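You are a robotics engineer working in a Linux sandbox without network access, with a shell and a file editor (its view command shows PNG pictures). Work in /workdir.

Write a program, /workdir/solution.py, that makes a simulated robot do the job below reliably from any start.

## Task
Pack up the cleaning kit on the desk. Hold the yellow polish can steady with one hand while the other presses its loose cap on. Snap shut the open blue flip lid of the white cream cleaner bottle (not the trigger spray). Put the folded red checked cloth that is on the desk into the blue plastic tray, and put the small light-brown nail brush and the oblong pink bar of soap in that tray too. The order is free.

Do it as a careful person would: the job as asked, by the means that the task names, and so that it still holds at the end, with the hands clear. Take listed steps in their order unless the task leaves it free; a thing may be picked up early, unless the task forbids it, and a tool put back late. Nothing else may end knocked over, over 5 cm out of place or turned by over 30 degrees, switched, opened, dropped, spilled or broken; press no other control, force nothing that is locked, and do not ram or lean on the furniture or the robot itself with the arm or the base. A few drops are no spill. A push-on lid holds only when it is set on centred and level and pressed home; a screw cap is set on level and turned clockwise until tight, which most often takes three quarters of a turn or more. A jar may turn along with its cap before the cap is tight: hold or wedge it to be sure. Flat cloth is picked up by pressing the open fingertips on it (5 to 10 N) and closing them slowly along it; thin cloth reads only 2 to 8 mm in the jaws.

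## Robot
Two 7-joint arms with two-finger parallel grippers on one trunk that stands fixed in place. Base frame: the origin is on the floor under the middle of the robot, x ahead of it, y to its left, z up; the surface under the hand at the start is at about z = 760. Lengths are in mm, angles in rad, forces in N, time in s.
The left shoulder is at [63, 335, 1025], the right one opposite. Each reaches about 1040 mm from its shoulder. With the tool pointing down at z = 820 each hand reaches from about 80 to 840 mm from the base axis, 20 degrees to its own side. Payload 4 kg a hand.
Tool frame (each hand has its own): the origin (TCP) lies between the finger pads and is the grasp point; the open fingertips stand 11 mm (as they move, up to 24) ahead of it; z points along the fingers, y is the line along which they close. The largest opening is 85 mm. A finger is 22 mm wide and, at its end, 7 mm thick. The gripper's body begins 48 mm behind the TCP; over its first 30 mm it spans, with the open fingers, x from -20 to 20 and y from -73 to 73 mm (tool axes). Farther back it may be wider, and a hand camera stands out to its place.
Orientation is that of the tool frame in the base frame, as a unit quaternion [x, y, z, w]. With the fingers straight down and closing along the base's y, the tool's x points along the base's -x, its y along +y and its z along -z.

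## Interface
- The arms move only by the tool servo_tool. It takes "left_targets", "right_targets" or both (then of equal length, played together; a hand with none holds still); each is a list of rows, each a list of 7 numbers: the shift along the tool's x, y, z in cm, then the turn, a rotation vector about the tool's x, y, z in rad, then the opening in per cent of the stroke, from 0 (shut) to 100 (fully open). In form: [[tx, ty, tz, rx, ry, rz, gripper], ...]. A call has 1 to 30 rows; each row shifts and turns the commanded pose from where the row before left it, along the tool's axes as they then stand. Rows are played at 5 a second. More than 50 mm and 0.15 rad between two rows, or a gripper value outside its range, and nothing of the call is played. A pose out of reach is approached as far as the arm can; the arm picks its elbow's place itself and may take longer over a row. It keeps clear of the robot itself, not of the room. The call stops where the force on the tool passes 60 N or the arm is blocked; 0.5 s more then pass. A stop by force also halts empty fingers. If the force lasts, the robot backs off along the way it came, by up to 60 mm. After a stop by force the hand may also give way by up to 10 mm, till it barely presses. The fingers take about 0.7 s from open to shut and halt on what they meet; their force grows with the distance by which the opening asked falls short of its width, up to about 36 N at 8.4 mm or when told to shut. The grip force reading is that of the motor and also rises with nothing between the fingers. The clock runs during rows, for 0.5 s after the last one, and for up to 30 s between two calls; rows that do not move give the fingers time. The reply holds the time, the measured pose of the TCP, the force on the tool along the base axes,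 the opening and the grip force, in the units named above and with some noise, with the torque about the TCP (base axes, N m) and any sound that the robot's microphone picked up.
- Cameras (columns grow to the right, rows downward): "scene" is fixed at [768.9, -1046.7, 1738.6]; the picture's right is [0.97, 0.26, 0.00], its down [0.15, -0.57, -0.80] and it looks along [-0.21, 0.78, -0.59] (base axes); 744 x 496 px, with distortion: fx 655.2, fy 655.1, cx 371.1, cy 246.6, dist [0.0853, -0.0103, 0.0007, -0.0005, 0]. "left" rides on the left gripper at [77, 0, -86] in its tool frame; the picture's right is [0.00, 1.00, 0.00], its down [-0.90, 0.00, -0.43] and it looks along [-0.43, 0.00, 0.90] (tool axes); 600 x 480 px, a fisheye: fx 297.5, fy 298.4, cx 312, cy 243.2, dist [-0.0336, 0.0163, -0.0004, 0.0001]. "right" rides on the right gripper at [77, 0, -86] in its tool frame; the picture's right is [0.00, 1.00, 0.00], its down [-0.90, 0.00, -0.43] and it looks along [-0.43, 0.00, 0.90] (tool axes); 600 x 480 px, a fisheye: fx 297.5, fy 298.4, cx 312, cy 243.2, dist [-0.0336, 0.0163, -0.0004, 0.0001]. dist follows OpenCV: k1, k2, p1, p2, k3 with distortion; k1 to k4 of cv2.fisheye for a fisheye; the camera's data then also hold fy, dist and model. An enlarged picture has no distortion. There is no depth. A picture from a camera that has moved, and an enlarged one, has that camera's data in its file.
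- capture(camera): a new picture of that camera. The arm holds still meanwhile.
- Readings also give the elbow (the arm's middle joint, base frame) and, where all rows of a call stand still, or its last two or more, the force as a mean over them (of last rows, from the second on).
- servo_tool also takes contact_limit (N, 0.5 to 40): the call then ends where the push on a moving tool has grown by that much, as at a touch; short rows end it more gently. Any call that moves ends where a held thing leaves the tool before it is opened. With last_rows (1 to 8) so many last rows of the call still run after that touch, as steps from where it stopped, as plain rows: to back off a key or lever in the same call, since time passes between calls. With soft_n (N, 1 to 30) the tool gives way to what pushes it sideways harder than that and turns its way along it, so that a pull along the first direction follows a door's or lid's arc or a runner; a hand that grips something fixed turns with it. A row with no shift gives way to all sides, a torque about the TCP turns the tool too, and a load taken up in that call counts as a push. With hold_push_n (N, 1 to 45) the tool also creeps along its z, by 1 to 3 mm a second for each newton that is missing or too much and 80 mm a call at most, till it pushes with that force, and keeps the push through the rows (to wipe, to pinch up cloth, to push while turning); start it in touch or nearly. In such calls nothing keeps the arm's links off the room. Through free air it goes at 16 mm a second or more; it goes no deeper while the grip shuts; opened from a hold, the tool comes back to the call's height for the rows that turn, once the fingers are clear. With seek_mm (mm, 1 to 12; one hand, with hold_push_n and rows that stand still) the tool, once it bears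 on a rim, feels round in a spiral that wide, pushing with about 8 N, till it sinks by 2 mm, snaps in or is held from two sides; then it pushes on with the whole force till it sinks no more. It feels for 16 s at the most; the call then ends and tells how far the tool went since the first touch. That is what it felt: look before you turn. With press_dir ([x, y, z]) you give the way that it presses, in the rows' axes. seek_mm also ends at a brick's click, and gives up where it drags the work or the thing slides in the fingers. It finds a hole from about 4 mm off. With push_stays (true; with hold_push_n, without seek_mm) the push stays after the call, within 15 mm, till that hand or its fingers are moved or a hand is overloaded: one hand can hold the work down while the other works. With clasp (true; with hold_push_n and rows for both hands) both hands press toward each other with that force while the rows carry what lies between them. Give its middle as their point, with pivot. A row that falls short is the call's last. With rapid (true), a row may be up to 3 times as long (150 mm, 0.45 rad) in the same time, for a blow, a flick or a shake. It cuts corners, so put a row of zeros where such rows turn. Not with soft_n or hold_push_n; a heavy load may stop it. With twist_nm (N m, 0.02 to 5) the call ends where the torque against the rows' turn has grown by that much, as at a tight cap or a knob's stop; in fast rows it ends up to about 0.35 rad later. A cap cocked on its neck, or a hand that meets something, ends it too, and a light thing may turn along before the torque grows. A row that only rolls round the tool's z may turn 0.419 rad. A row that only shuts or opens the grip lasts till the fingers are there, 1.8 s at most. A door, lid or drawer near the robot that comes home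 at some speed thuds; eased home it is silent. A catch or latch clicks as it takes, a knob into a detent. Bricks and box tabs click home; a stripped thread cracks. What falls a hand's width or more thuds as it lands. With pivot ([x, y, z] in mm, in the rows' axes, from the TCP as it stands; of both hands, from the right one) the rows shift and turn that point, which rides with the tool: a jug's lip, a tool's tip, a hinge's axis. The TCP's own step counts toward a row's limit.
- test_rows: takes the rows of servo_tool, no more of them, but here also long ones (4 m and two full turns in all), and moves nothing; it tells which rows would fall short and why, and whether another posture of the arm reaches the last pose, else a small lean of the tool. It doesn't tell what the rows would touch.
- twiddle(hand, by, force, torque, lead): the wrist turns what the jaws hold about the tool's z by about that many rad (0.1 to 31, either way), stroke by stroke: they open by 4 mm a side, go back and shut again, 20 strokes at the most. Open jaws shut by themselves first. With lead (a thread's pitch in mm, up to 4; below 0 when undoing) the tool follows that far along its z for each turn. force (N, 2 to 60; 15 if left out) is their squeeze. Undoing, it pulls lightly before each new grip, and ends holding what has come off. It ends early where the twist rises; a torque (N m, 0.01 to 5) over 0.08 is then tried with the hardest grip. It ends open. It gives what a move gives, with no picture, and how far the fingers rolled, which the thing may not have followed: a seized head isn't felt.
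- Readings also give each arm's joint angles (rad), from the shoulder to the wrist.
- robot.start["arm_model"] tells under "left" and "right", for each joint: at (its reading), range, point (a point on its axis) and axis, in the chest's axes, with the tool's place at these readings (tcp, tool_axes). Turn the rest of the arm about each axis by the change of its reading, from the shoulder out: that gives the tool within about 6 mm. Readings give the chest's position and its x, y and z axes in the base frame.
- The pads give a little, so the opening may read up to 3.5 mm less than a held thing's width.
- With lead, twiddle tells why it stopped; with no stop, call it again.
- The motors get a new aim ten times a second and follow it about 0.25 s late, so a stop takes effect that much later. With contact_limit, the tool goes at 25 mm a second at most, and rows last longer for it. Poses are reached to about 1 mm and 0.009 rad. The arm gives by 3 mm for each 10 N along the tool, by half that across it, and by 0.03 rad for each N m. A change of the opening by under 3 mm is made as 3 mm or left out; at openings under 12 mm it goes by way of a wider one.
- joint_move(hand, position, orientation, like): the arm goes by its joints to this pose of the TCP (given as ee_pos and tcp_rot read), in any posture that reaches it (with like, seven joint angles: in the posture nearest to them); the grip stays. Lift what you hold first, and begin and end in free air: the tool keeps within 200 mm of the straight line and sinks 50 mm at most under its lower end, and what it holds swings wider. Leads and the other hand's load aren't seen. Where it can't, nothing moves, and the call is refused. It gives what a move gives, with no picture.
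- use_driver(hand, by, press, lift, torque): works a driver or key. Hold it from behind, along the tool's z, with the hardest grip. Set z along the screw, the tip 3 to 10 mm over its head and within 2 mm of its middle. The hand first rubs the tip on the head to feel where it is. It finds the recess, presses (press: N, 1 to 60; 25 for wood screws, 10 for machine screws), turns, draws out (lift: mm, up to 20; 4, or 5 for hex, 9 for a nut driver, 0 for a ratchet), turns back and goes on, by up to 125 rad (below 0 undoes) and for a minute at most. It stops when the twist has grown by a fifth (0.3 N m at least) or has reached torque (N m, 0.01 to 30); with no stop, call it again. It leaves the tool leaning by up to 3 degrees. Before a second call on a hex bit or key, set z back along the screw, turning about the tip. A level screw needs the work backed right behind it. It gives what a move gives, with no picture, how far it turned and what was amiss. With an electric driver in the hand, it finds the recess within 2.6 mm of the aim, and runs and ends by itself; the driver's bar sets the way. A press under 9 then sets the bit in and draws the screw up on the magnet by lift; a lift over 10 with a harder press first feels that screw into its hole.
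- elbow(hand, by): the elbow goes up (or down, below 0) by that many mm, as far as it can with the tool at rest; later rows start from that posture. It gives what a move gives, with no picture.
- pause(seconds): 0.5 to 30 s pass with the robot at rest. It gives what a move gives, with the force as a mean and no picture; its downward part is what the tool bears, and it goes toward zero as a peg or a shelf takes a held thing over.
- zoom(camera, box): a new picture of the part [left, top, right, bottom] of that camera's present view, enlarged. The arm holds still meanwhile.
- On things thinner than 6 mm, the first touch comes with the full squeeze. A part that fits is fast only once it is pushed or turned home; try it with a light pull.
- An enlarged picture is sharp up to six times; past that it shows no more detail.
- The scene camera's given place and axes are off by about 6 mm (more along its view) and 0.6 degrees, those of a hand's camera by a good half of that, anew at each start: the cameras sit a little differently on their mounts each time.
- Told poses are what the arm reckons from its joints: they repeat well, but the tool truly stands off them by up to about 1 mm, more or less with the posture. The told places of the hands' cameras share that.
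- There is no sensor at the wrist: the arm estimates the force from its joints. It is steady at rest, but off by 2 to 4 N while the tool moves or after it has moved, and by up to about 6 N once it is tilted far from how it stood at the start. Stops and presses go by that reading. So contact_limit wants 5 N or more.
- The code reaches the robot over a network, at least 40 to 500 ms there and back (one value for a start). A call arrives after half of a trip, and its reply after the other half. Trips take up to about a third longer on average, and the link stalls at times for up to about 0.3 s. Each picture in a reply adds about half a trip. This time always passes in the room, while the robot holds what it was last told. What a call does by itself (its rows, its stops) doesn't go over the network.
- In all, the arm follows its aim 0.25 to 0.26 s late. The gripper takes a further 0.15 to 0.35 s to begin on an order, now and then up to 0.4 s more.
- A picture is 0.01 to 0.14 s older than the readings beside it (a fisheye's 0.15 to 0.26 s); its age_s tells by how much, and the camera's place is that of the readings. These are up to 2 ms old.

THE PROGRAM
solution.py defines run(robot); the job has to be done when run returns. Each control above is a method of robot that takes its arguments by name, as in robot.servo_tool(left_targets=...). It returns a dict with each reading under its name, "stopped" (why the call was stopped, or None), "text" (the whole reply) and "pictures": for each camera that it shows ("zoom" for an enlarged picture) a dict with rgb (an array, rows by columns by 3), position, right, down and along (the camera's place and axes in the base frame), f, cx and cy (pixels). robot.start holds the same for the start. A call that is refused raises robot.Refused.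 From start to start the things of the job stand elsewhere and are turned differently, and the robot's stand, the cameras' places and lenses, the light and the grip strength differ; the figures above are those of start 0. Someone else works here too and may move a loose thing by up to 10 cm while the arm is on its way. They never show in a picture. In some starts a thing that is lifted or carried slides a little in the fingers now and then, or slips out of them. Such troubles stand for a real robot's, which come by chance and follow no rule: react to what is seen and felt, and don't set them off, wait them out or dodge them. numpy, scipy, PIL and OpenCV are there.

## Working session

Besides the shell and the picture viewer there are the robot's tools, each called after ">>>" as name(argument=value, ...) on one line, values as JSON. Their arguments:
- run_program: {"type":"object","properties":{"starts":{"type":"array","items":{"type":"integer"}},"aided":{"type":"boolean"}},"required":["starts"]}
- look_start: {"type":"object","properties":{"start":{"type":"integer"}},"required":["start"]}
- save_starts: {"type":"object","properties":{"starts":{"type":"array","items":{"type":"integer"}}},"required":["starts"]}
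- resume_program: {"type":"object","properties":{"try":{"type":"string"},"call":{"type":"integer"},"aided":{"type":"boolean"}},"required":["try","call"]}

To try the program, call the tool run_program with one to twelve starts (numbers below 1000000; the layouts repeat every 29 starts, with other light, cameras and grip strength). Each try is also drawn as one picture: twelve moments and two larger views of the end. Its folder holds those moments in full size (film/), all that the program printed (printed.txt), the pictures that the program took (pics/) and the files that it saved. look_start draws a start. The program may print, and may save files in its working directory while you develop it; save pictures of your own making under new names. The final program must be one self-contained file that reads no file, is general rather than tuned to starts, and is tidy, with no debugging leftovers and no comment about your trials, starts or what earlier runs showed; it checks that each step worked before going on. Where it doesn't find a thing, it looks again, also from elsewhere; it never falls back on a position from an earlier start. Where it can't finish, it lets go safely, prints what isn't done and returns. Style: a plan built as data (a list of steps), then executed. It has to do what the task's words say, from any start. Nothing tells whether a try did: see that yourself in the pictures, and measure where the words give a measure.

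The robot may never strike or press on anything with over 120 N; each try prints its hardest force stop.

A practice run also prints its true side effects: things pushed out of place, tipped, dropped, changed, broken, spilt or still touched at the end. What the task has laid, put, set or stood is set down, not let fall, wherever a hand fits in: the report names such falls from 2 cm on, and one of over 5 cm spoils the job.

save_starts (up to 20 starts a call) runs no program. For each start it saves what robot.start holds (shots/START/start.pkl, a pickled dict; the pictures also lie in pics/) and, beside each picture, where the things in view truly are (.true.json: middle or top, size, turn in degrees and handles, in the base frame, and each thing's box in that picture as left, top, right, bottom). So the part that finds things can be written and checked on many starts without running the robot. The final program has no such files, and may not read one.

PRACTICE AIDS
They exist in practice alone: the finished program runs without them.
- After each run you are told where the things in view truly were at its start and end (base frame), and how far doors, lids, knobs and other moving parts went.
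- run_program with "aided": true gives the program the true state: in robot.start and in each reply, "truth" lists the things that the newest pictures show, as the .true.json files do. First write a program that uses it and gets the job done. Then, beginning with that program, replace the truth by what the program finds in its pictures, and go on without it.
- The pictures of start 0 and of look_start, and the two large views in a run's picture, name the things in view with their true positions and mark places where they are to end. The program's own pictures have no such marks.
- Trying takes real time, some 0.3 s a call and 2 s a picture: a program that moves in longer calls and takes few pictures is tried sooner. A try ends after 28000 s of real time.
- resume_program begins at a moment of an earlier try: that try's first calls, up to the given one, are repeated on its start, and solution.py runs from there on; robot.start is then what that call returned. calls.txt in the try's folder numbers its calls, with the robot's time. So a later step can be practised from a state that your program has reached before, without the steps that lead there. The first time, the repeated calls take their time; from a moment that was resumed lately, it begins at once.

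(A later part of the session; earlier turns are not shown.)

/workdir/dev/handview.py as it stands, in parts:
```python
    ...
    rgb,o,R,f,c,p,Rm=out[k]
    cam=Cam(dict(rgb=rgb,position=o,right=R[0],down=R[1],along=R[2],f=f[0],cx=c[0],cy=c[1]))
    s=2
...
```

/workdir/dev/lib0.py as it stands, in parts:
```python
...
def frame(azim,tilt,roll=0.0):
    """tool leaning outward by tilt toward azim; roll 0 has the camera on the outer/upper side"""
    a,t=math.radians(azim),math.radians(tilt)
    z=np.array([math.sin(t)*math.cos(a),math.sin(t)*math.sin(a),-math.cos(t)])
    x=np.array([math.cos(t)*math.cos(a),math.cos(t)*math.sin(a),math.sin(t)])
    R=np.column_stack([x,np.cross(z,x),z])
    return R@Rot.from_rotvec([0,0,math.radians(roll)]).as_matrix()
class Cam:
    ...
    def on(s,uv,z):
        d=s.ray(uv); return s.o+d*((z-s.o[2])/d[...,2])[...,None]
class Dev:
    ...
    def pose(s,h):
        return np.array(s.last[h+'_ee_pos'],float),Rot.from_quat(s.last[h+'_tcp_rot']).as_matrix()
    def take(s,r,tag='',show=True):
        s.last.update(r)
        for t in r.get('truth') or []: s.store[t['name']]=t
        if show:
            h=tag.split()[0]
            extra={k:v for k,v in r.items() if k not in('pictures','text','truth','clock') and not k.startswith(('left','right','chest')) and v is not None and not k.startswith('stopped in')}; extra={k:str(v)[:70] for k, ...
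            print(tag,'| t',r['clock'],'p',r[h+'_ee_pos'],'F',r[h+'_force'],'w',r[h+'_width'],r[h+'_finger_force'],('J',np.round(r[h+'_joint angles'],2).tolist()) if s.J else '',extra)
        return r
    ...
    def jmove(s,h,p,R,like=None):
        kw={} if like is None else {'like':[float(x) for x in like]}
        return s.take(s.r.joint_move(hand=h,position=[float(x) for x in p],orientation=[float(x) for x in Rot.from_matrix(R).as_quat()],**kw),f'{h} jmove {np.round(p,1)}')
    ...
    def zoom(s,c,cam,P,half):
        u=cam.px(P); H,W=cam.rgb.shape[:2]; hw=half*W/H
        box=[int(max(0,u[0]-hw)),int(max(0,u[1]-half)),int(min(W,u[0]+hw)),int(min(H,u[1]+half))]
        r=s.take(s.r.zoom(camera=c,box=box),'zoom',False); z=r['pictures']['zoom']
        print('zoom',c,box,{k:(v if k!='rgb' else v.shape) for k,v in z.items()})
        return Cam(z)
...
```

View /workdir/view/a.png

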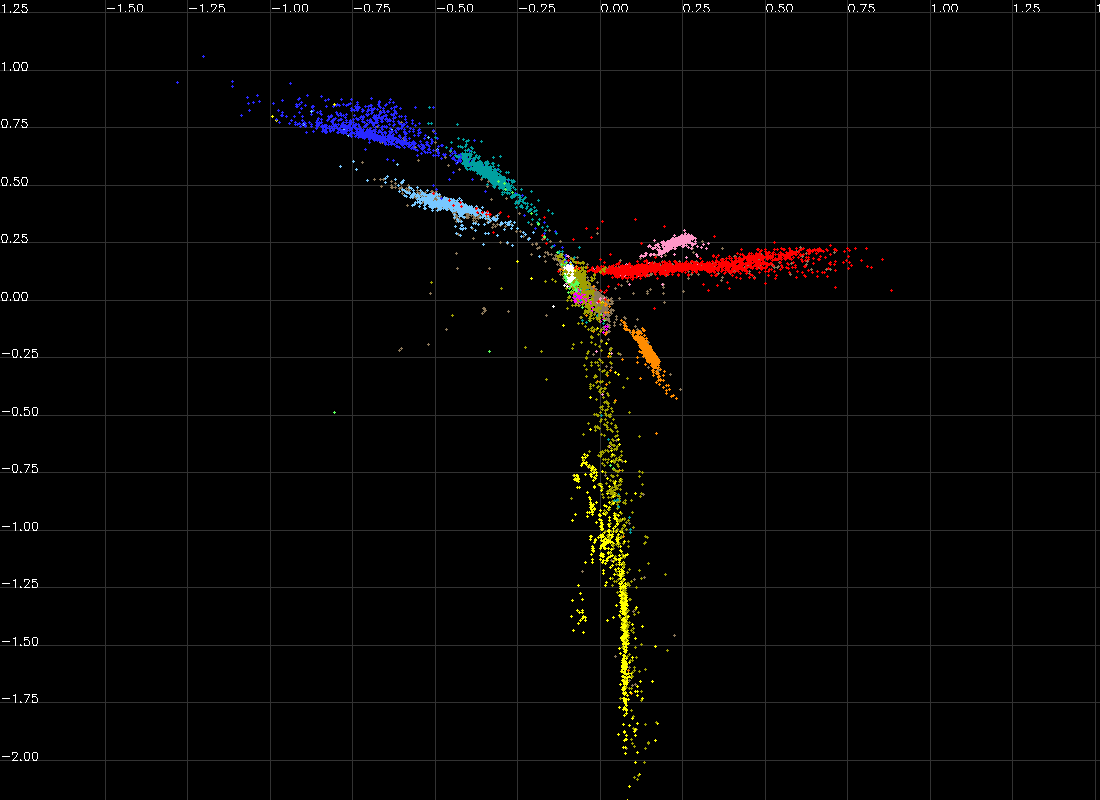

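```bash
cd /workdir; cat > dev/p1_base.py <<'E'
"""Pack up the cleaning kit: shut the flip lid, fill the tray and cap the polish can.

Things are found by laying their outlines over colour maps of the pictures.  Hand poses are
picked from many candidates by reach and by clearance, and every step is checked by touch,
sound or sight before the next begins.  Lengths are in mm, angles in rad, forces in N.
"""
import itertools
import math
from dataclasses import dataclass, field, replace

import cv2
import numpy as np
from scipy import ndimage
from scipy.spatial.transform import Rotation

DESK = 760.0
UP = np.array([0.0, 0.0, 1.0])
rad = np.radians


class Trouble(Exception):
    """A step did not go as it should; it is begun again from a fresh look."""


# --------------------------------------------------------------------------- geometry

def unit(v):
    return v / np.linalg.norm(v, axis=-1, keepdims=True)


def spin(axis, angle):
    """Rotation matrices about a coordinate axis (0, 1 or 2), one for each angle."""
    angle = np.asarray(angle, float)
    i, j = (axis + 1) % 3, (axis + 2) % 3
    m = np.zeros(angle.shape + (3, 3))
    m[..., axis, axis] = 1
    m[..., i, i] = m[..., j, j] = np.cos(angle)
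    m[..., j, i], m[..., i, j] = np.sin(angle), -np.sin(angle)
    return m


def facing(heading, pitch, bank=0.0):
    """Tool axes with the camera toward heading and the fingers swung that way from straight
    down by pitch; bank tips the line along which they close."""
    return spin(2, heading) @ spin(0, bank) @ spin(1, -np.asarray(pitch)) @ np.diag([1.0, -1.0, -1.0])


def grid(*axes):
    """Every combination of the axes' values, as one flat array for each axis."""
    return [a.ravel() for a in np.meshgrid(*axes, indexing="ij")]


def wrapped(angle, period=2 * math.pi):
    return (angle + period / 2) % period - period / 2


@dataclass
class Pose:
    """One pose of a tool, or an array of them."""
    p: np.ndarray
    R: np.ndarray

    def __getitem__(self, index):
        return Pose(self.p[index], self.R[index])

    def shifted(self, by):
        return Pose(self.p + by, self.R)

    def raised(self, mm):
        return self.shifted(mm * UP)

    def backed(self, mm):
        return self.shifted(-mm * self.R[..., 2])

    def carry(self, points):
        """Points given in the tool's axes, in the base frame."""
        return self.p[..., None, :] + points @ np.swapaxes(self.R, -1, -2)

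    def gap(self, other):
        """The distance and the angle to another pose."""
        return np.linalg.norm(other.p - self.p), Rotation.from_matrix(self.R.T @ other.R).magnitude()

    def toward(self, other, shares):
        """The poses that lie these shares of the way to another."""
        shares = np.asarray(shares, float)[:, None]
        turn = Rotation.from_matrix(self.R.T @ other.R).as_rotvec()
        return Pose(self.p + shares * (other.p - self.p), self.R @ Rotation.from_rotvec(shares * turn).as_matrix())


def joined(poses):
    return Pose(np.concatenate([q.p for q in poses]), np.concatenate([q.R for q in poses]))


# --------------------------------------------------------------------------- the things

SIZES = {"tray": (303, 255, 60), "cloth": (190, 190, 30), "soap": (87, 57, 30), "brush": (95, 36, 34),
         "can": (57, 57, 195), "cap": (57, 57, 52), "bottle": (46, 80, 205)}
CORNERS = {"tray": 24, "cloth": 10, "soap": 23, "brush": 10, "can": 28.5, "cap": 28.5, "bottle": 18}
TRAY_FLOOR = np.array([128.0, 104.0])   # half sizes of its flat inside
CAP_SEAT = 164.0                        # height of the seated cap's rim over the can's foot
HINGE = np.array([20.0, 0.0, 207.0])    # of the flip lid, in the bottle's axes
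LID_TOP = 8.0                           # the lid's outer face stands this far off the hinge


@dataclass
class Thing:
    kind: str
    foot: np.ndarray                    # middle of its underside
    yaw: float = 0.0                    # of its length; of the bottle, toward the hinge
    lid: float = 0.0                    # how far the bottle's lid stands open
    lean: np.ndarray = field(default_factory=lambda: np.zeros(2))
    outline: np.ndarray = None          # of the cloth, seen from above

    @property
    def axes(self):
        return spin(0, self.lean[0]) @ spin(1, self.lean[1]) @ spin(2, self.yaw)

    def local(self, points):
        return (points - self.foot) @ self.axes

    def placed(self, points):
        return self.foot + points @ self.axes.T


def ring(length, width, corner, z):
    """Points round a level rectangle with rounded corners."""
    a = rad(np.arange(4.5, 360, 9))
    way = np.column_stack([np.cos(a), np.sin(a)])
    xy = np.sign(way) * (np.array([length, width]) / 2 - corner) + corner * way
    return np.column_stack([xy, np.full(len(a), z)])


def body(kind, *levels):
    """Points of a convex solid: the kind's ground plan, drawn in by some mm at each height."""
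    length, width, _ = SIZES[kind]
    return np.vstack([ring(length - 2 * d, width - 2 * d, max(CORNERS[kind] - d, 1), z) for z, d in levels])


def disc(radius, low, high):
    return np.vstack([ring(2 * radius, 2 * radius, radius, z) for z in (low, high)])


SHAPES = {"tray": body("tray", (60, 0), (54, 0), (0, 22)),
          "soap": body("soap", (0, 10), (5, 2.5), (15, 0), (25, 2.5), (30, 10)),
          "brush": body("brush", (14, 0), (30, 0), (34, 3)),
          "cap": body("cap", (0, 0), (49, 0.5), (52, 3)),
          "can": body("can", (3, 0), (160, 0)),
          "dome": body("can", (160, 0), (172, 3.5), (184, 13), (195, 21)),
          "bottle": body("bottle", (0, 0), (165, 0), (190, 12)),
          "neck": disc(20, 189, 205),
          "lid": disc(20, -2, LID_TOP) - [20, 0, 0]}


def coloured_parts(thing):
    """Convex parts, painted in turn: 1 where the thing shows its colour, 0 where that is hidden."""
    if thing.kind == "bottle":
        parts = [(SHAPES["neck"], 1), (HINGE + SHAPES["lid"] @ spin(1, thing.lid).T, 1)]
    elif thing.kind == "can":
        parts = [(SHAPES["can"], 1), (SHAPES["dome"], 0)]
    else:
        parts = [(SHAPES[thing.kind], 1)]
    return [(thing.placed(points), value) for points, value in parts]


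def plan_distance(local, half, corner):
    """Signed distance from a rectangle with rounded corners."""
    d = np.abs(local[..., :2]) - (np.asarray(half) - corner)
    return np.linalg.norm(np.maximum(d, 0), axis=-1) + np.minimum(d.max(axis=-1), 0) - corner


def column_distance(beside, above):
    """Signed distance from an upright column, given those from its side and from its top."""
    return np.hypot(np.maximum(beside, 0), np.maximum(above, 0)) + np.minimum(np.maximum(beside, above), 0)


def distance(thing, points):
    """Signed distance of points from a thing."""
    local = thing.local(points)
    z = local[..., 2]
    length, width, height = SIZES[thing.kind]
    beside = plan_distance(local, (length / 2, width / 2), CORNERS[thing.kind])
    if thing.kind == "tray":
        inside = plan_distance(local, TRAY_FLOOR, 12) - np.clip(z, 0, height) / 6
        return column_distance(np.maximum(beside, -inside), z - height)
    if thing.kind == "bottle":
        lid = column_distance(plan_distance(local - [15, 0, 0], (36, 22), 15), z - 250)
        return np.minimum(column_distance(beside, z - 195), lid)
    if thing.kind == "can":
        return np.minimum(column_distance(beside, z - 175), column_distance(beside + 13, z - height))
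    return column_distance(beside, z - height)
E
cat > dev/p2_vision.py <<'E'


# --------------------------------------------------------------------------- pictures

def between(x, low, high, soft):
    """1 well inside the range and 0 well outside it."""
    return np.clip(np.minimum(x - low, high - x) / soft + 0.5, 0, 1)


# Colours are log(R/G) and log(B/G), less those of the desk in the same camera.
def pink(u, v):
    return between(u, 0.09, 0.42, 0.05) * between(v - 0.35 * u, 0.105, 0.3, 0.03)


def red(u, v):
    return between(u, 0.02, 1.2, 0.04) * between(v - 0.14 * u, 0.055, 0.175, 0.03)


def wood(u, v):
    return between(u + 0.2 * v, 0.04, 0.22, 0.03) * between(v, -0.55, -0.11, 0.06)


def yellow(u, v):
    return between(u + 0.1 * v, -0.45, 0.07, 0.04) * between(v, -9, -0.45, 0.2)


def light_blue(u, v):
    return between(u, -1.0, -0.24, 0.08) * between(v + 0.55 * u, 0.0, 0.265, 0.04)


def dark_blue(u, v):
    return between(u, -2.5, -0.3, 0.1) * between(v + 0.4 * u, 0.335, 1.5, 0.05)


def white(u, v):
    return between(u, -0.17, -0.035, 0.03) * between(v, 0.05, 0.25, 0.04)


def desk_brown(u, v):
    return between(u, -0.045, 0.06, 0.02) * between(v, -0.12, 0.06, 0.02)


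COLOURS = {"tray": light_blue, "cloth": red, "soap": pink, "brush": wood, "can": yellow, "cap": yellow,
           "bottle": dark_blue}


class View:
    """A picture with its camera's geometry and its colour maps."""

    def __init__(self, picture, tint=None, balls=None):
        self.origin = np.array(picture["position"], float)
        self.axes = Rotation.from_matrix([picture["right"], picture["down"], picture["along"]]).as_matrix()
        self.focal = np.array([picture["f"], picture.get("fy", picture["f"])])
        self.centre = np.array([picture["cx"], picture["cy"]])
        self.fisheye = picture.get("model") == "fisheye"
        self.dist = np.array(picture.get("dist", np.zeros(5)), float)
        rgb = cv2.GaussianBlur(np.asarray(picture["rgb"], np.float32), (0, 0), 0.8) + 4
        self.light = rgb.mean(axis=2)
        self.u, self.v = np.log(rgb[..., 0] / rgb[..., 1]), np.log(rgb[..., 2] / rgb[..., 1])
        self.tint = self.desk_tint() if tint is None else tint
        self.u -= self.tint[0]
        self.v -= self.tint[1]
        self.lit = np.clip((self.light - 16) / 10, 0, 1)
        self.open = self.lit * self.free_of(balls)
        self.maps = {}

    def project(self, points):
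        q = (points - self.origin) @ self.axes.T
        k = self.dist
        if self.fisheye:
            r = np.hypot(q[..., :1], q[..., 1:2]) + 1e-9
            t = np.arctan2(r, q[..., 2:])
            flat = q[..., :2] / r * t * np.polyval([k[3], k[2], k[1], k[0], 1], t * t)
        else:
            flat = q[..., :2] / np.maximum(q[..., 2:], 1e-3)
            r2 = np.minimum((flat ** 2).sum(axis=-1, keepdims=True), 3)
            flat = flat * np.polyval([k[4], k[1], k[0], 1], r2)
        return flat * self.focal + self.centre

    def rays(self, pixels):
        flat = (pixels - self.centre) / self.focal
        k = self.dist
        r = t = np.linalg.norm(flat, axis=-1, keepdims=True) + 1e-9
        for _ in range(6):
            t = r / np.polyval([k[3], k[2], k[1], k[0], 1] if self.fisheye else [k[4], k[1], k[0], 1], t * t)
        t = t if self.fisheye else np.arctan(t)
        return np.concatenate([flat / r * np.sin(t), np.cos(t)], axis=-1) @ self.axes

    def sample(self, image, points):
        """The image where a two-dimensional array of points shows; 0 beyond its edges."""
        return cv2.remap(image.astype(np.float32), self.project(points).astype(np.float32), None, cv2.INTER_LINEAR)

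    def desk_tint(self):
        spots = level(DESK, (400, 900), (-600, 400), 10)
        u, v, light = (self.sample(image, spots) for image in (self.u, self.v, self.light))
        colours = np.column_stack([u.ravel(), v.ravel()])[((light > 45) & (u > 0) & (v < 0)).ravel()]
        tint = np.median(colours, axis=0)
        return colours[np.linalg.norm(colours - tint, axis=1) < 0.05].mean(axis=0)

    def free_of(self, balls):
        """1 where the picture is not covered by the balls (x, y, z, radius) that stand for the robot."""
        height, width = self.light.shape
        if balls is None:
            return np.ones((height, width), np.float32)
        rays = self.rays(np.dstack(np.meshgrid(np.arange(1.5, width, 4), np.arange(1.5, height, 4))))
        offset = balls[:, :3] - self.origin
        far = np.linalg.norm(offset, axis=1)
        ahead = (far > balls[:, 3] + 25) & (offset @ self.axes[2] > 0)
        edge = np.sqrt(1 - ((balls[ahead, 3] + 1.5) / far[ahead]) ** 2)
        covered = (rays @ unit(offset[ahead]).T > edge).any(axis=-1)
        return cv2.resize(1 - covered.astype(np.float32), (width, height))

    def colour(self, test):
        if test not in self.maps:
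            self.maps[test] = (test(self.u, self.v) * self.lit).astype(np.float32)
        return self.maps[test]


def level(z, xs, ys, step):
    """A level grid of points; its rows run along x."""
    x, y = np.meshgrid(np.arange(*xs, step), np.arange(*ys, step), indexing="ij")
    return np.dstack([x, y, np.full(x.shape, z)]).astype(float)


class Window:
    """The part of a view round a thing, redrawn without distortion, to lay the thing's outline on."""
    PIXELS = 200

    def __init__(self, view, thing, others, slack):
        points = np.vstack([part for part, _ in coloured_parts(thing)])
        middle = points.mean(axis=0)
        self.origin, self.far = view.origin, np.linalg.norm(middle - view.origin)
        along = unit(unit(points - view.origin).mean(axis=0))
        across = unit(np.cross(view.axes[1], along))
        self.axes = np.array([across, np.cross(along, across), along])
        q = (points - view.origin) @ self.axes.T
        half = min(np.abs(q[:, :2] / np.maximum(q[:, 2:], 1)).max() + slack / self.far, 1.5)
        self.focal = self.PIXELS / 2 / half
        ticks = (np.arange(self.PIXELS) - self.PIXELS / 2) / self.focal
        spots = view.origin + np.dstack([*np.meshgrid(ticks, ticks), np.ones((self.PIXELS,) * 2)]) @ self.axes
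        free = 1 - self.paint([(other.placed(SHAPES[name]), 1) for other in others for name in self.covers(other)])
        self.shows = view.sample(view.colour(COLOURS[thing.kind]), spots) * free
        self.lacks = view.sample(view.open, spots) * free * (1 - self.shows)
        if thing.kind == "can":
            self.lacks *= 1 - 0.85 * view.sample(view.colour(white), spots)
        self.worth = self.shows - self.lacks

    @staticmethod
    def covers(other):
        return {"can": ("can", "dome"), "cap": ("cap",), "bottle": ("bottle",)}.get(other.kind, ())

    def paint(self, parts):
        image = np.zeros((self.PIXELS,) * 2, np.float32)
        for points, value in parts:
            q = (points - self.origin) @ self.axes.T
            if q[:, 2].min() > 5:
                pixels = np.clip(q[:, :2] / q[:, 2:] * self.focal + self.PIXELS / 2, -2000, 2000)
                cv2.fillConvexPoly(image, cv2.convexHull(np.round(pixels * 16).astype(np.int32)), value, shift=4)
        return image

    def match(self, parts):
        """Area (mm2) of the outline that shows the colour, less the area that plainly does not."""
        return float(np.vdot(self.paint(parts), self.worth)) * (self.far / self.focal) ** 2

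    def tally(self, parts):
        """Shares of the outline's area: in colour, plainly not, and in colour just outside it."""
        inside = self.paint(parts)
        rim = cv2.distanceTransform((inside == 0).astype(np.uint8), cv2.DIST_L2, 3) < 12 * self.focal / self.far
        sums = [np.vdot(inside, self.shows), np.vdot(inside, self.lacks), np.vdot(rim - inside, self.shows)]
        return np.array(sums) / max(inside.sum(), 1)


# --------------------------------------------------------------------------- finding things

FREEDOMS = {"tray": "xyw", "soap": "xyw", "brush": "xyw", "can": "xy", "cap": "xy", "bottle": "xywl"}
LEVERS = {"tray": 130, "soap": 35, "brush": 35, "cap": 28, "bottle": 25}
PROBES = {"tray": ring(180, 180, 90, 40)[::5], "soap": ring(30, 30, 15, 18)[::8], "brush": ring(20, 20, 10, 26)[::8],
          "cap": ring(30, 30, 15, 30)[::8], "bottle": ring(20, 20, 10, 200)[::8],
          "can": np.vstack([ring(36, 36, 18, z)[::10] for z in (15, 60, 105, 145)])}
AGREEMENT = {"tray": 0.55, "soap": 0.62, "brush": 0.5, "can": 0.45, "cap": 0.6, "bottle": 0.55}


def nudged(thing, freedom, mm):
    """The thing shifted (x, y, z), turned (w), tipped (a, b) or with its lid swung (l)."""
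    if freedom in "xyz":
        return replace(thing, foot=thing.foot + mm * np.eye(3)["xyz".index(freedom)])
    angle = mm / LEVERS[thing.kind]
    if freedom == "w":
        return replace(thing, yaw=thing.yaw + angle)
    if freedom == "l":
        return replace(thing, lid=float(np.clip(thing.lid + angle, 0, rad(150))))
    return replace(thing, lean=thing.lean + angle * np.eye(2)["ab".index(freedom)])


def match(thing, windows):
    parts = coloured_parts(thing)
    return sum(window.match(parts) for window in windows)


def fitted(thing, windows, freedoms, steps):
    """The pose near this one whose outline fits the windows best."""
    moves = [((f, sign),) for f in freedoms for sign in (1, -1)]
    moves += [((f, s), (g, t)) for f, g in itertools.combinations(freedoms, 2) for s in (1, -1) for t in (1, -1)]
    best = match(thing, windows)
    for step in steps:
        for _ in range(25):
            for move in moves:
                trial = thing
                for freedom, sign in move:
                    trial = nudged(trial, freedom, sign * step)
                score = match(trial, windows)
                if score > best:
                    thing, best = trial, score
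                    moves.insert(0, moves.pop(moves.index(move)))
                    break
            else:
                break
    return thing


def agreement(thing, windows):
    """How well the colour fills the outline and ends there (0 to 1), and how much of it was seen."""
    shows, lacks, spills = sum(window.tally(coloured_parts(thing)) for window in windows)
    return shows / (shows + lacks + spills + 0.05), shows


def likely_places(kind, views, xs, ys, z):
    """Where on the desk the views show the kind's colour, the likeliest first."""
    spots = level(z, xs, ys, 8)
    shows, seen = np.zeros(spots.shape[:2]), np.full(spots.shape[:2], 0.3 * len(PROBES[kind]))
    for view in views:
        colour = view.colour(COLOURS[kind])
        for probe in PROBES[kind]:
            shows += view.sample(colour, spots + probe)
            seen += view.sample(np.maximum(view.open, colour), spots + probe)
    score = ndimage.gaussian_filter(shows / seen, 1.0)
    peaks = (score == ndimage.maximum_filter(score, 7)) & (score > max(0.1, 0.45 * score.max()))
    return spots[peaks][np.argsort(-score[peaks])[:4]]


def find(kind, views, others=(), near=None):
    """The thing of this kind in the views, or None; with near, only round that earlier sighting."""
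    xs, ys = ((250, 1080), (-620, 600)) if near is None else [(c - 150, c + 150) for c in near.foot[:2]]
    if kind == "cloth":
        return find_cloth(views, xs, ys)
    yaws = {"bottle": np.arange(0, 360, 30), "can": [0], "cap": [0]}.get(kind, np.arange(0, 180, 15))
    lids = (0, 40, 80, 120) if kind == "bottle" else (0,)
    best, bar = None, AGREEMENT[kind]
    for foot in likely_places(kind, views, xs, ys, DESK):
        windows = [Window(view, Thing(kind, foot), others, 45) for view in views]
        starts = [Thing(kind, foot, rad(yaw), rad(lid)) for yaw in yaws for lid in lids]
        if kind == "bottle":
            starts = [replace(t, foot=foot - t.axes @ [12 * math.sin(t.lid), 0, 0]) for t in starts]
        starts.sort(key=lambda t: -match(t, windows))
        rough = [fitted(t, windows, FREEDOMS[kind], (10, 4)) for t in starts[:5 if kind == "bottle" else 1]]
        thing = max(rough, key=lambda t: match(t, windows))
        windows = [Window(view, thing, others, 20) for view in views]
        thing = fitted(thing, windows, FREEDOMS[kind], (2, 0.7))
        quality, seen = agreement(thing, windows)
        if quality > bar and seen > 0.2:
            best, bar = thing, quality
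    return best


def find_cloth(views, xs, ys):
    """The largest patch of red and white checks."""
    step = 4
    spots = level(DESK + 12, xs, ys, step)
    shows = sum(view.sample(view.colour(red), spots) for view in views)
    seen = sum(view.sample(np.maximum(view.open, view.colour(red)), spots) for view in views)
    mask = (ndimage.gaussian_filter(shows / (seen + 0.1), 1.2) > 0.4).astype(np.uint8)
    mask = cv2.morphologyEx(mask, cv2.MORPH_CLOSE, np.ones((3, 3)))
    mask = cv2.morphologyEx(mask, cv2.MORPH_OPEN, np.ones((4, 4)))
    contours = cv2.findContours(mask, cv2.RETR_EXTERNAL, cv2.CHAIN_APPROX_NONE)[0]
    patch = max(contours, key=cv2.contourArea, default=None)
    if patch is None or cv2.contourArea(patch) * step ** 2 < 95 ** 2:
        return None
    outline = spots[patch[:, 0, 1], patch[:, 0, 0]]
    middle, _, angle = cv2.minAreaRect(outline[:, :2].astype(np.float32))
    return Thing("cloth", np.array([*middle, DESK]), rad(angle), outline=outline)
E
cat > dev/vtest0.py <<'E'
import sys,time,pickle; sys.path.insert(0,'.')
exec(open('dev/p1_base.py').read()+open('dev/p2_vision.py').read())
from PIL import Image
import json
def load(f):
    p=json.load(open(f+'.json')); p['rgb']=np.array(Image.open(f+'.png').convert('RGB')); return p
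def draw(view,rgb,thing,col=(0,255,0),s=1):
    for pts,val in coloured_parts(thing):
        u=view.project(pts)*s+(s-1)/2
        cv2.polylines(rgb,[cv2.convexHull(np.round(u*16).astype(np.int32))],True,col,1,cv2.LINE_AA,4)
if __name__=='__main__':
    T=dict(can=Thing('can',np.array([682,-107,760.])),cap=Thing('cap',np.array([750,-190,760.])),bottle=Thing('bottle',np.array([570,-350,760.]),rad(90),rad(80)),
      soap=Thing('soap',np.array([743,220,760.]),rad(-20)),brush=Thing('brush',np.array([795,96,760.]),rad(132)),tray=Thing('tray',np.array([443,-113,760.]),rad(22)))
    import glob
    L=sorted(glob.glob('runs/005_start0/pics/*left.png')); L3=sorted(glob.glob('runs/003_start0/pics/*left.png')); L4=sorted(glob.glob('runs/004_start0/pics/*left.png'))
    ims=[]
    for f,ks,cam in (('runs/002_start0/pics/002_zoom',['bottle'],'scene'),('runs/002_start0/pics/011_zoom',['bottle'],'right'),('runs/002_start0/pics/003_zoom',['cap'],'scene'),(L4[1][:-4],['can'],'left'),
                 (L[1][:-4],['soap'],'left'),(L[3][:-4],['brush'],'left'),(L3[1][:-4],['tray'],'left'),(L3[-1][:-4],['tray'],'left')):
        tint=View(load('runs/002_start0/pics/000_'+cam)).tint
        p=load(f); v=View(p,tint); k=ks[0]
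        w=[Window(v,T[k],(),25)]; t=fitted(T[k],w,FREEDOMS[k],(4,2,.7,.3))
        print(k,np.round(t.foot-T[k].foot,1),np.degrees([t.yaw-T[k].yaw,t.lid]).round(1),np.round(agreement(t,w),2),w[0].tally(coloured_parts(t)).round(2),tint.round(3),View(p).tint.round(3) if v.fisheye else '')
        u=v.project(np.vstack([q for q,_ in coloured_parts(t)])); c=(u.max(0)+u.min(0))/2; h=(u.max(0)-u.min(0)).max()*.6; s=380/(2*h)
        im=cv2.resize(p['rgb'],None,fx=s,fy=s,interpolation=cv2.INTER_CUBIC); draw(v,im,t,s=s)
        ims.append(cv2.getRectSubPix(im,(380,380),tuple(float(x) for x in c*s)))
    cv2.imwrite('view/a.png',np.vstack([np.hstack(ims[:4]),np.hstack(ims[4:])])[...,::-1])
E
python3 dev/vtest0.py
```

```text
bottle [-8. -5.  0.] [-1.6 73.8] [0.83 0.72] [0.72 0.09 0.01] [ 0.102 -0.167] 
bottle [ 1.3 -1.3  0. ] [-2.3 58.7] [0.82 0.86] [0.86 0.13 0.01] [ 0.109 -0.195] 
cap [-8.9 -4.7  0. ] [0. 0.] [0.9  0.94] [0.94 0.05 0.  ] [ 0.102 -0.167] 
can [ 68. -64.   0.] [0. 0.] [0.45 0.33] [0.33 0.22 0.13] [ 0.063 -0.157] [ 0.063 -0.163]
soap [-1.3 -0.7  0. ] [-3.4  0. ] [0.83 0.88] [0.88 0.12 0.  ] [ 0.063 -0.157] [ 0.058 -0.151]
brush [-1.1 -0.3  0. ] [-1.1  0. ] [0.92 0.98] [0.98 0.02 0.02] [ 0.063 -0.157] [ 0.061 -0.155]
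tray [0.  1.7 0. ] [-0.4  0. ] [0.91 0.96] [0.96 0.04 0.  ] [ 0.063 -0.157] [ 0.056 -0.143]
tray [-2.3  0.3  0. ] [-0.6  0. ] [0.64 0.68] [0.68 0.32 0.  ] [ 0.063 -0.157] [ 0.061 -0.154]
```

View /workdir/view/a.png

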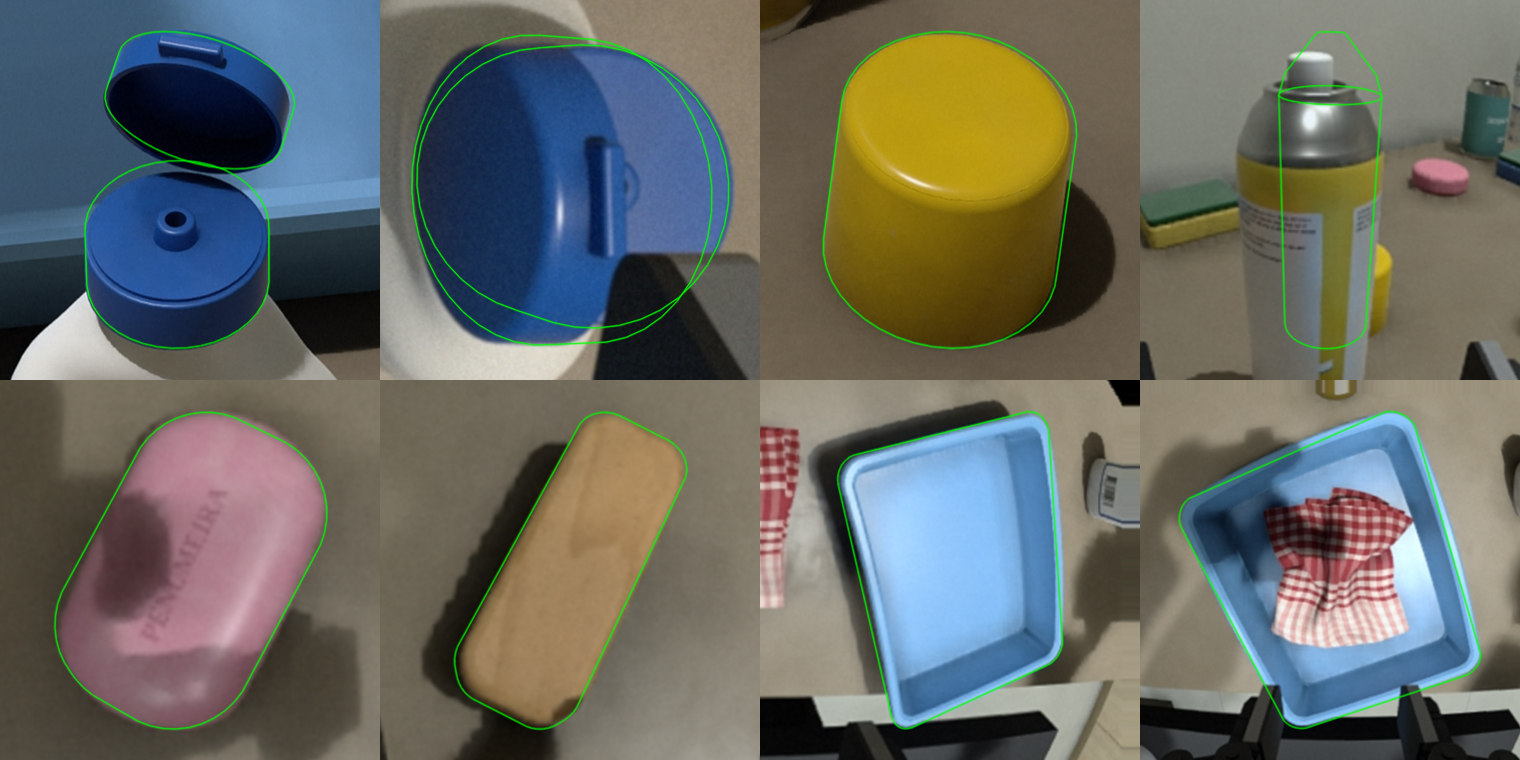

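```bash
cd /workdir
cat > dev/v1.py <<'E'
exec(open('dev/vtest0.py').read().split("if __name__")[0])
import glob
from scipy.optimize import minimize
L4=sorted(glob.glob('runs/004_start0/pics/*left.png'))
ims=[]
for f,c in ((L4[1],[682,-107]),(L4[2],[683,-105]),(L4[-1],[683,-105])):
    p=load(f[:-4]); v=View(p,np.zeros(2)); a0=math.atan2(v.origin[1]-c[1],v.origin[0]-c[0])
    a,z=np.meshgrid(a0+np.linspace(-1.2,1.2,240),np.arange(220,-10,-1/3))
    P=np.dstack([c[0]+28.5*np.cos(a),c[1]+28.5*np.sin(a),760+z]); u=v.project(P).astype(np.float32)
    im=cv2.remap(p['rgb'],u,None,cv2.INTER_LINEAR); im=(255*(im/255)**.7).astype(np.uint8)
    for zz in range(0,220,10): cv2.line(im,(0,(220-zz)*3),(20,(220-zz)*3),(255,0,0)); cv2.putText(im,str(zz),(22,(220-zz)*3+4),0,.35,(255,0,0))
    ims.append(im)
    y=cv2.remap(View(p,np.array([.063,-.157])).colour(yellow),u,None,cv2.INTER_LINEAR)[:,60:180].mean(1)
    print(v.origin,[round(220-i/3,1) for i in range(1,len(y)) if (y[i]>.75)!=(y[i-1]>.75)])
cv2.imwrite('view/a.png',np.hstack(ims)[...,::-1])
Z=sorted(glob.glob('runs/003_start0/pics/*zoom.png'))[:4]
vs=[View(load(f[:-4]),np.array([.102,-.167])) for f in Z]
ang=[80,58.2,19.2,0]
t0=Thing('bottle',np.array([562,-355,760.]),rad(90),rad(80))
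W=[Window(v,t0,(),15) for v in vs]
for w in W: w.worth=w.shows-w.lacks
def f(x):
    SHAPES['neck']=disc(x[2],x[3],x[4]); SHAPES['lid']=disc(x[2],x[5],8)-[20,0,0]
    return -sum(w.match(coloured_parts(replace(t0,foot=np.array([x[0],x[1],760]),lid=rad(a)))) for w,a in zip(W,ang) if a in(80,0))
r=minimize(f,[562,-355,20,189,203,-2],method='Powell'); print(r.x.round(1))
r=minimize(f,r.x,method='Nelder-Mead',options=dict(initial_simplex=r.x+np.vstack([np.zeros(6),np.eye(6)*1.5]))); print(r.x.round(1))
E
python3 dev/v1.py
```

```text
[542.9 -11.3 969.7] [158.7, 144.3]
[617.7 -62.4 962.9] [159.0, 146.0]
[544.  -10.6 970.3] [212.3, 161.7, 159.0, 144.7]
[ 561.7 -357.6   18.3  189.9  205.6   -2.3]
[ 561.8 -357.6   18.4  190.1  205.5   -2.4]
```

View /workdir/view/a.png

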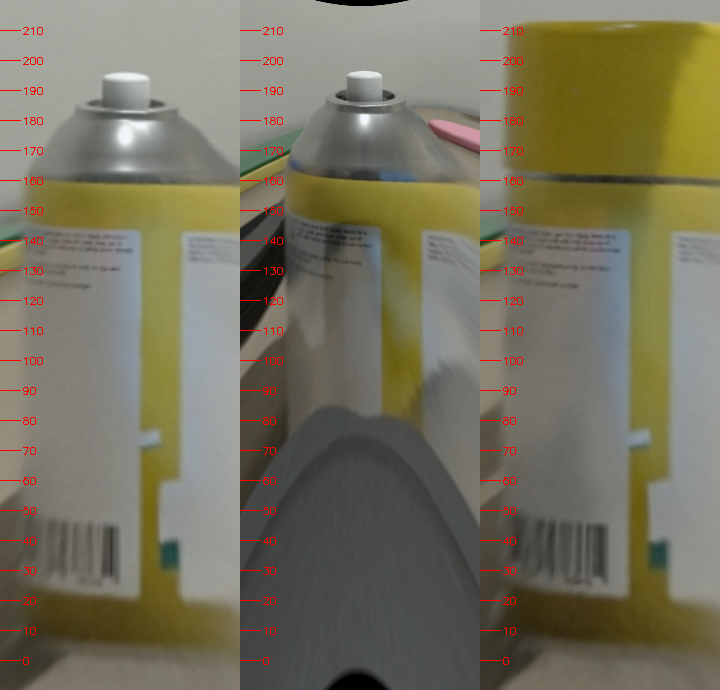

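```bash
cd /workdir; python3 - <<'E'
s=open('dev/p1_base.py').read()
a=s.index('SHAPES = {'); b=s.index('def plan_distance')
s=s[:a]+'''SHAPES = {"tray": body("tray", (60, 0), (54, 0), (0, 22)),
          "hollow": body("tray", (60, 28), (5, 32)),
          "soap": body("soap", (0, 10), (5, 2.5), (15, 0), (25, 2.5), (30, 10)),
          "brush": body("brush", (14, 0), (30, 0), (34, 3)),
          "cap": body("cap", (0, 0), (49, 0.5), (52, 3)),
          "foot band": disc(28.5, 7, 24), "panel": disc(28.5, 24, 146), "top band": disc(28.5, 146, 161),
          "dome": body("can", (161, 0), (172, 3.5), (184, 13), (195, 21)),
          "can": body("can", (0, 0), (165, 0), (195, 20)),
          "bottle": body("bottle", (0, 0), (165, 0), (190, 12)),
          "neck": disc(19.3, 190, 205),
          "lid": disc(19.3, -2, LID_TOP) - [20, 0, 0]}
PLAIN, MIXED, BLANK = (1, 0), (0, 1), (0, 0)   # all in the thing's colour; white as well; not looked at
PAINT = {"tray": (("tray", PLAIN), ("hollow", BLANK)),
         "can": (("foot band", PLAIN), ("panel", MIXED), ("top band", PLAIN), ("dome", BLANK))}


def coloured_parts(thing):
    """The convex parts that show the thing's colour, in the order in which they cover each other."""
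    if thing.kind == "bottle":
        parts = [(SHAPES["neck"], PLAIN), (HINGE + SHAPES["lid"] @ spin(1, thing.lid).T, PLAIN)]
    else:
        parts = [(SHAPES[name], paint) for name, paint in PAINT.get(thing.kind, [(thing.kind, PLAIN)])]
    return [(thing.placed(points), paint) for points, paint in parts]


'''+s[b:]
open('dev/p1_base.py','w').write(s)
s=open('dev/p2_vision.py').read()
a=s.index('        free = 1 - self.paint'); b=s.index('# --------------------------------------------------------------------------- finding')
s=s[:a]+'''        free = 1 - self.cover([other.placed(SHAPES[other.kind]) for other in others if other.kind in TALL])
        self.shows = view.sample(view.colour(COLOURS[thing.kind]), spots) * free
        lacks = view.sample(view.open, spots) * free * (1 - self.shows)
        pale = view.sample(view.colour(white), spots)
        self.lacks = np.dstack([lacks, lacks * (1 - pale)])
        self.worth = np.dstack([self.shows, 0.5 * self.shows + 0.1 * lacks * pale]) - self.lacks

    def paint(self, parts):
        image = np.zeros((self.PIXELS, self.PIXELS, 2), np.float32)
        for points, paint in parts:
            q = (points - self.origin) @ self.axes.T
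            if q[:, 2].min() > 5:
                pixels = np.clip(q[:, :2] / q[:, 2:] * self.focal + self.PIXELS / 2, -2000, 2000)
                cv2.fillConvexPoly(image, cv2.convexHull(np.round(pixels * 16).astype(np.int32)), paint, shift=4)
        return image

    def cover(self, solids):
        return self.paint([(points, PLAIN) for points in solids])[..., 0]

    def match(self, parts):
        """Area (mm2) of the outline that shows the colour, less the area that plainly does not."""
        return float(np.vdot(self.paint(parts), self.worth)) * (self.far / self.focal) ** 2

    def tally(self, parts):
        """Shares of the outline's area: in colour, plainly not, and in colour just outside it."""
        image, whole = self.paint(parts), self.cover([points for points, _ in parts])
        inside = image.sum(axis=2)
        rim = cv2.distanceTransform((whole == 0).astype(np.uint8), cv2.DIST_L2, 3) < 12 * self.focal / self.far
        sums = [np.vdot(inside, self.shows), np.vdot(image, self.lacks), np.vdot(rim - whole, self.shows)]
        return np.array(sums) / max(inside.sum(), 1)


'''+s[b:]
s=s.replace('''           "bottle": dark_blue}
''','''           "bottle": dark_blue}
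TALL = ("can", "cap", "bottle")         # things that may hide others
''').replace("for z in (15, 60, 105, 145)","for z in (15, 85, 150)")
open('dev/p2_vision.py','w').write(s)
E
cat > dev/e6.py <<'E'
def run(robot):
    D=Dev(robot); out={'start':robot.start}
    D.jmove('right',[590,-210,1130],frame(5,28),like=[0.2,0.4,0,1.3,0,1.0,0])
    D.jmove('left',[600,220,1130],frame(-5,28),like=[0.2,0.4,0,1.3,0,1.0,0])
    for c in('left','right','scene'): out[c]=robot.capture(camera=c); D.take(out[c],'c',False)
    out['truth']=D.store
    pickle.dump(out,open('survey.pkl','wb'))
E
cat dev/lib0.py dev/e6.py > solution.py
```

```text
(no output)
```

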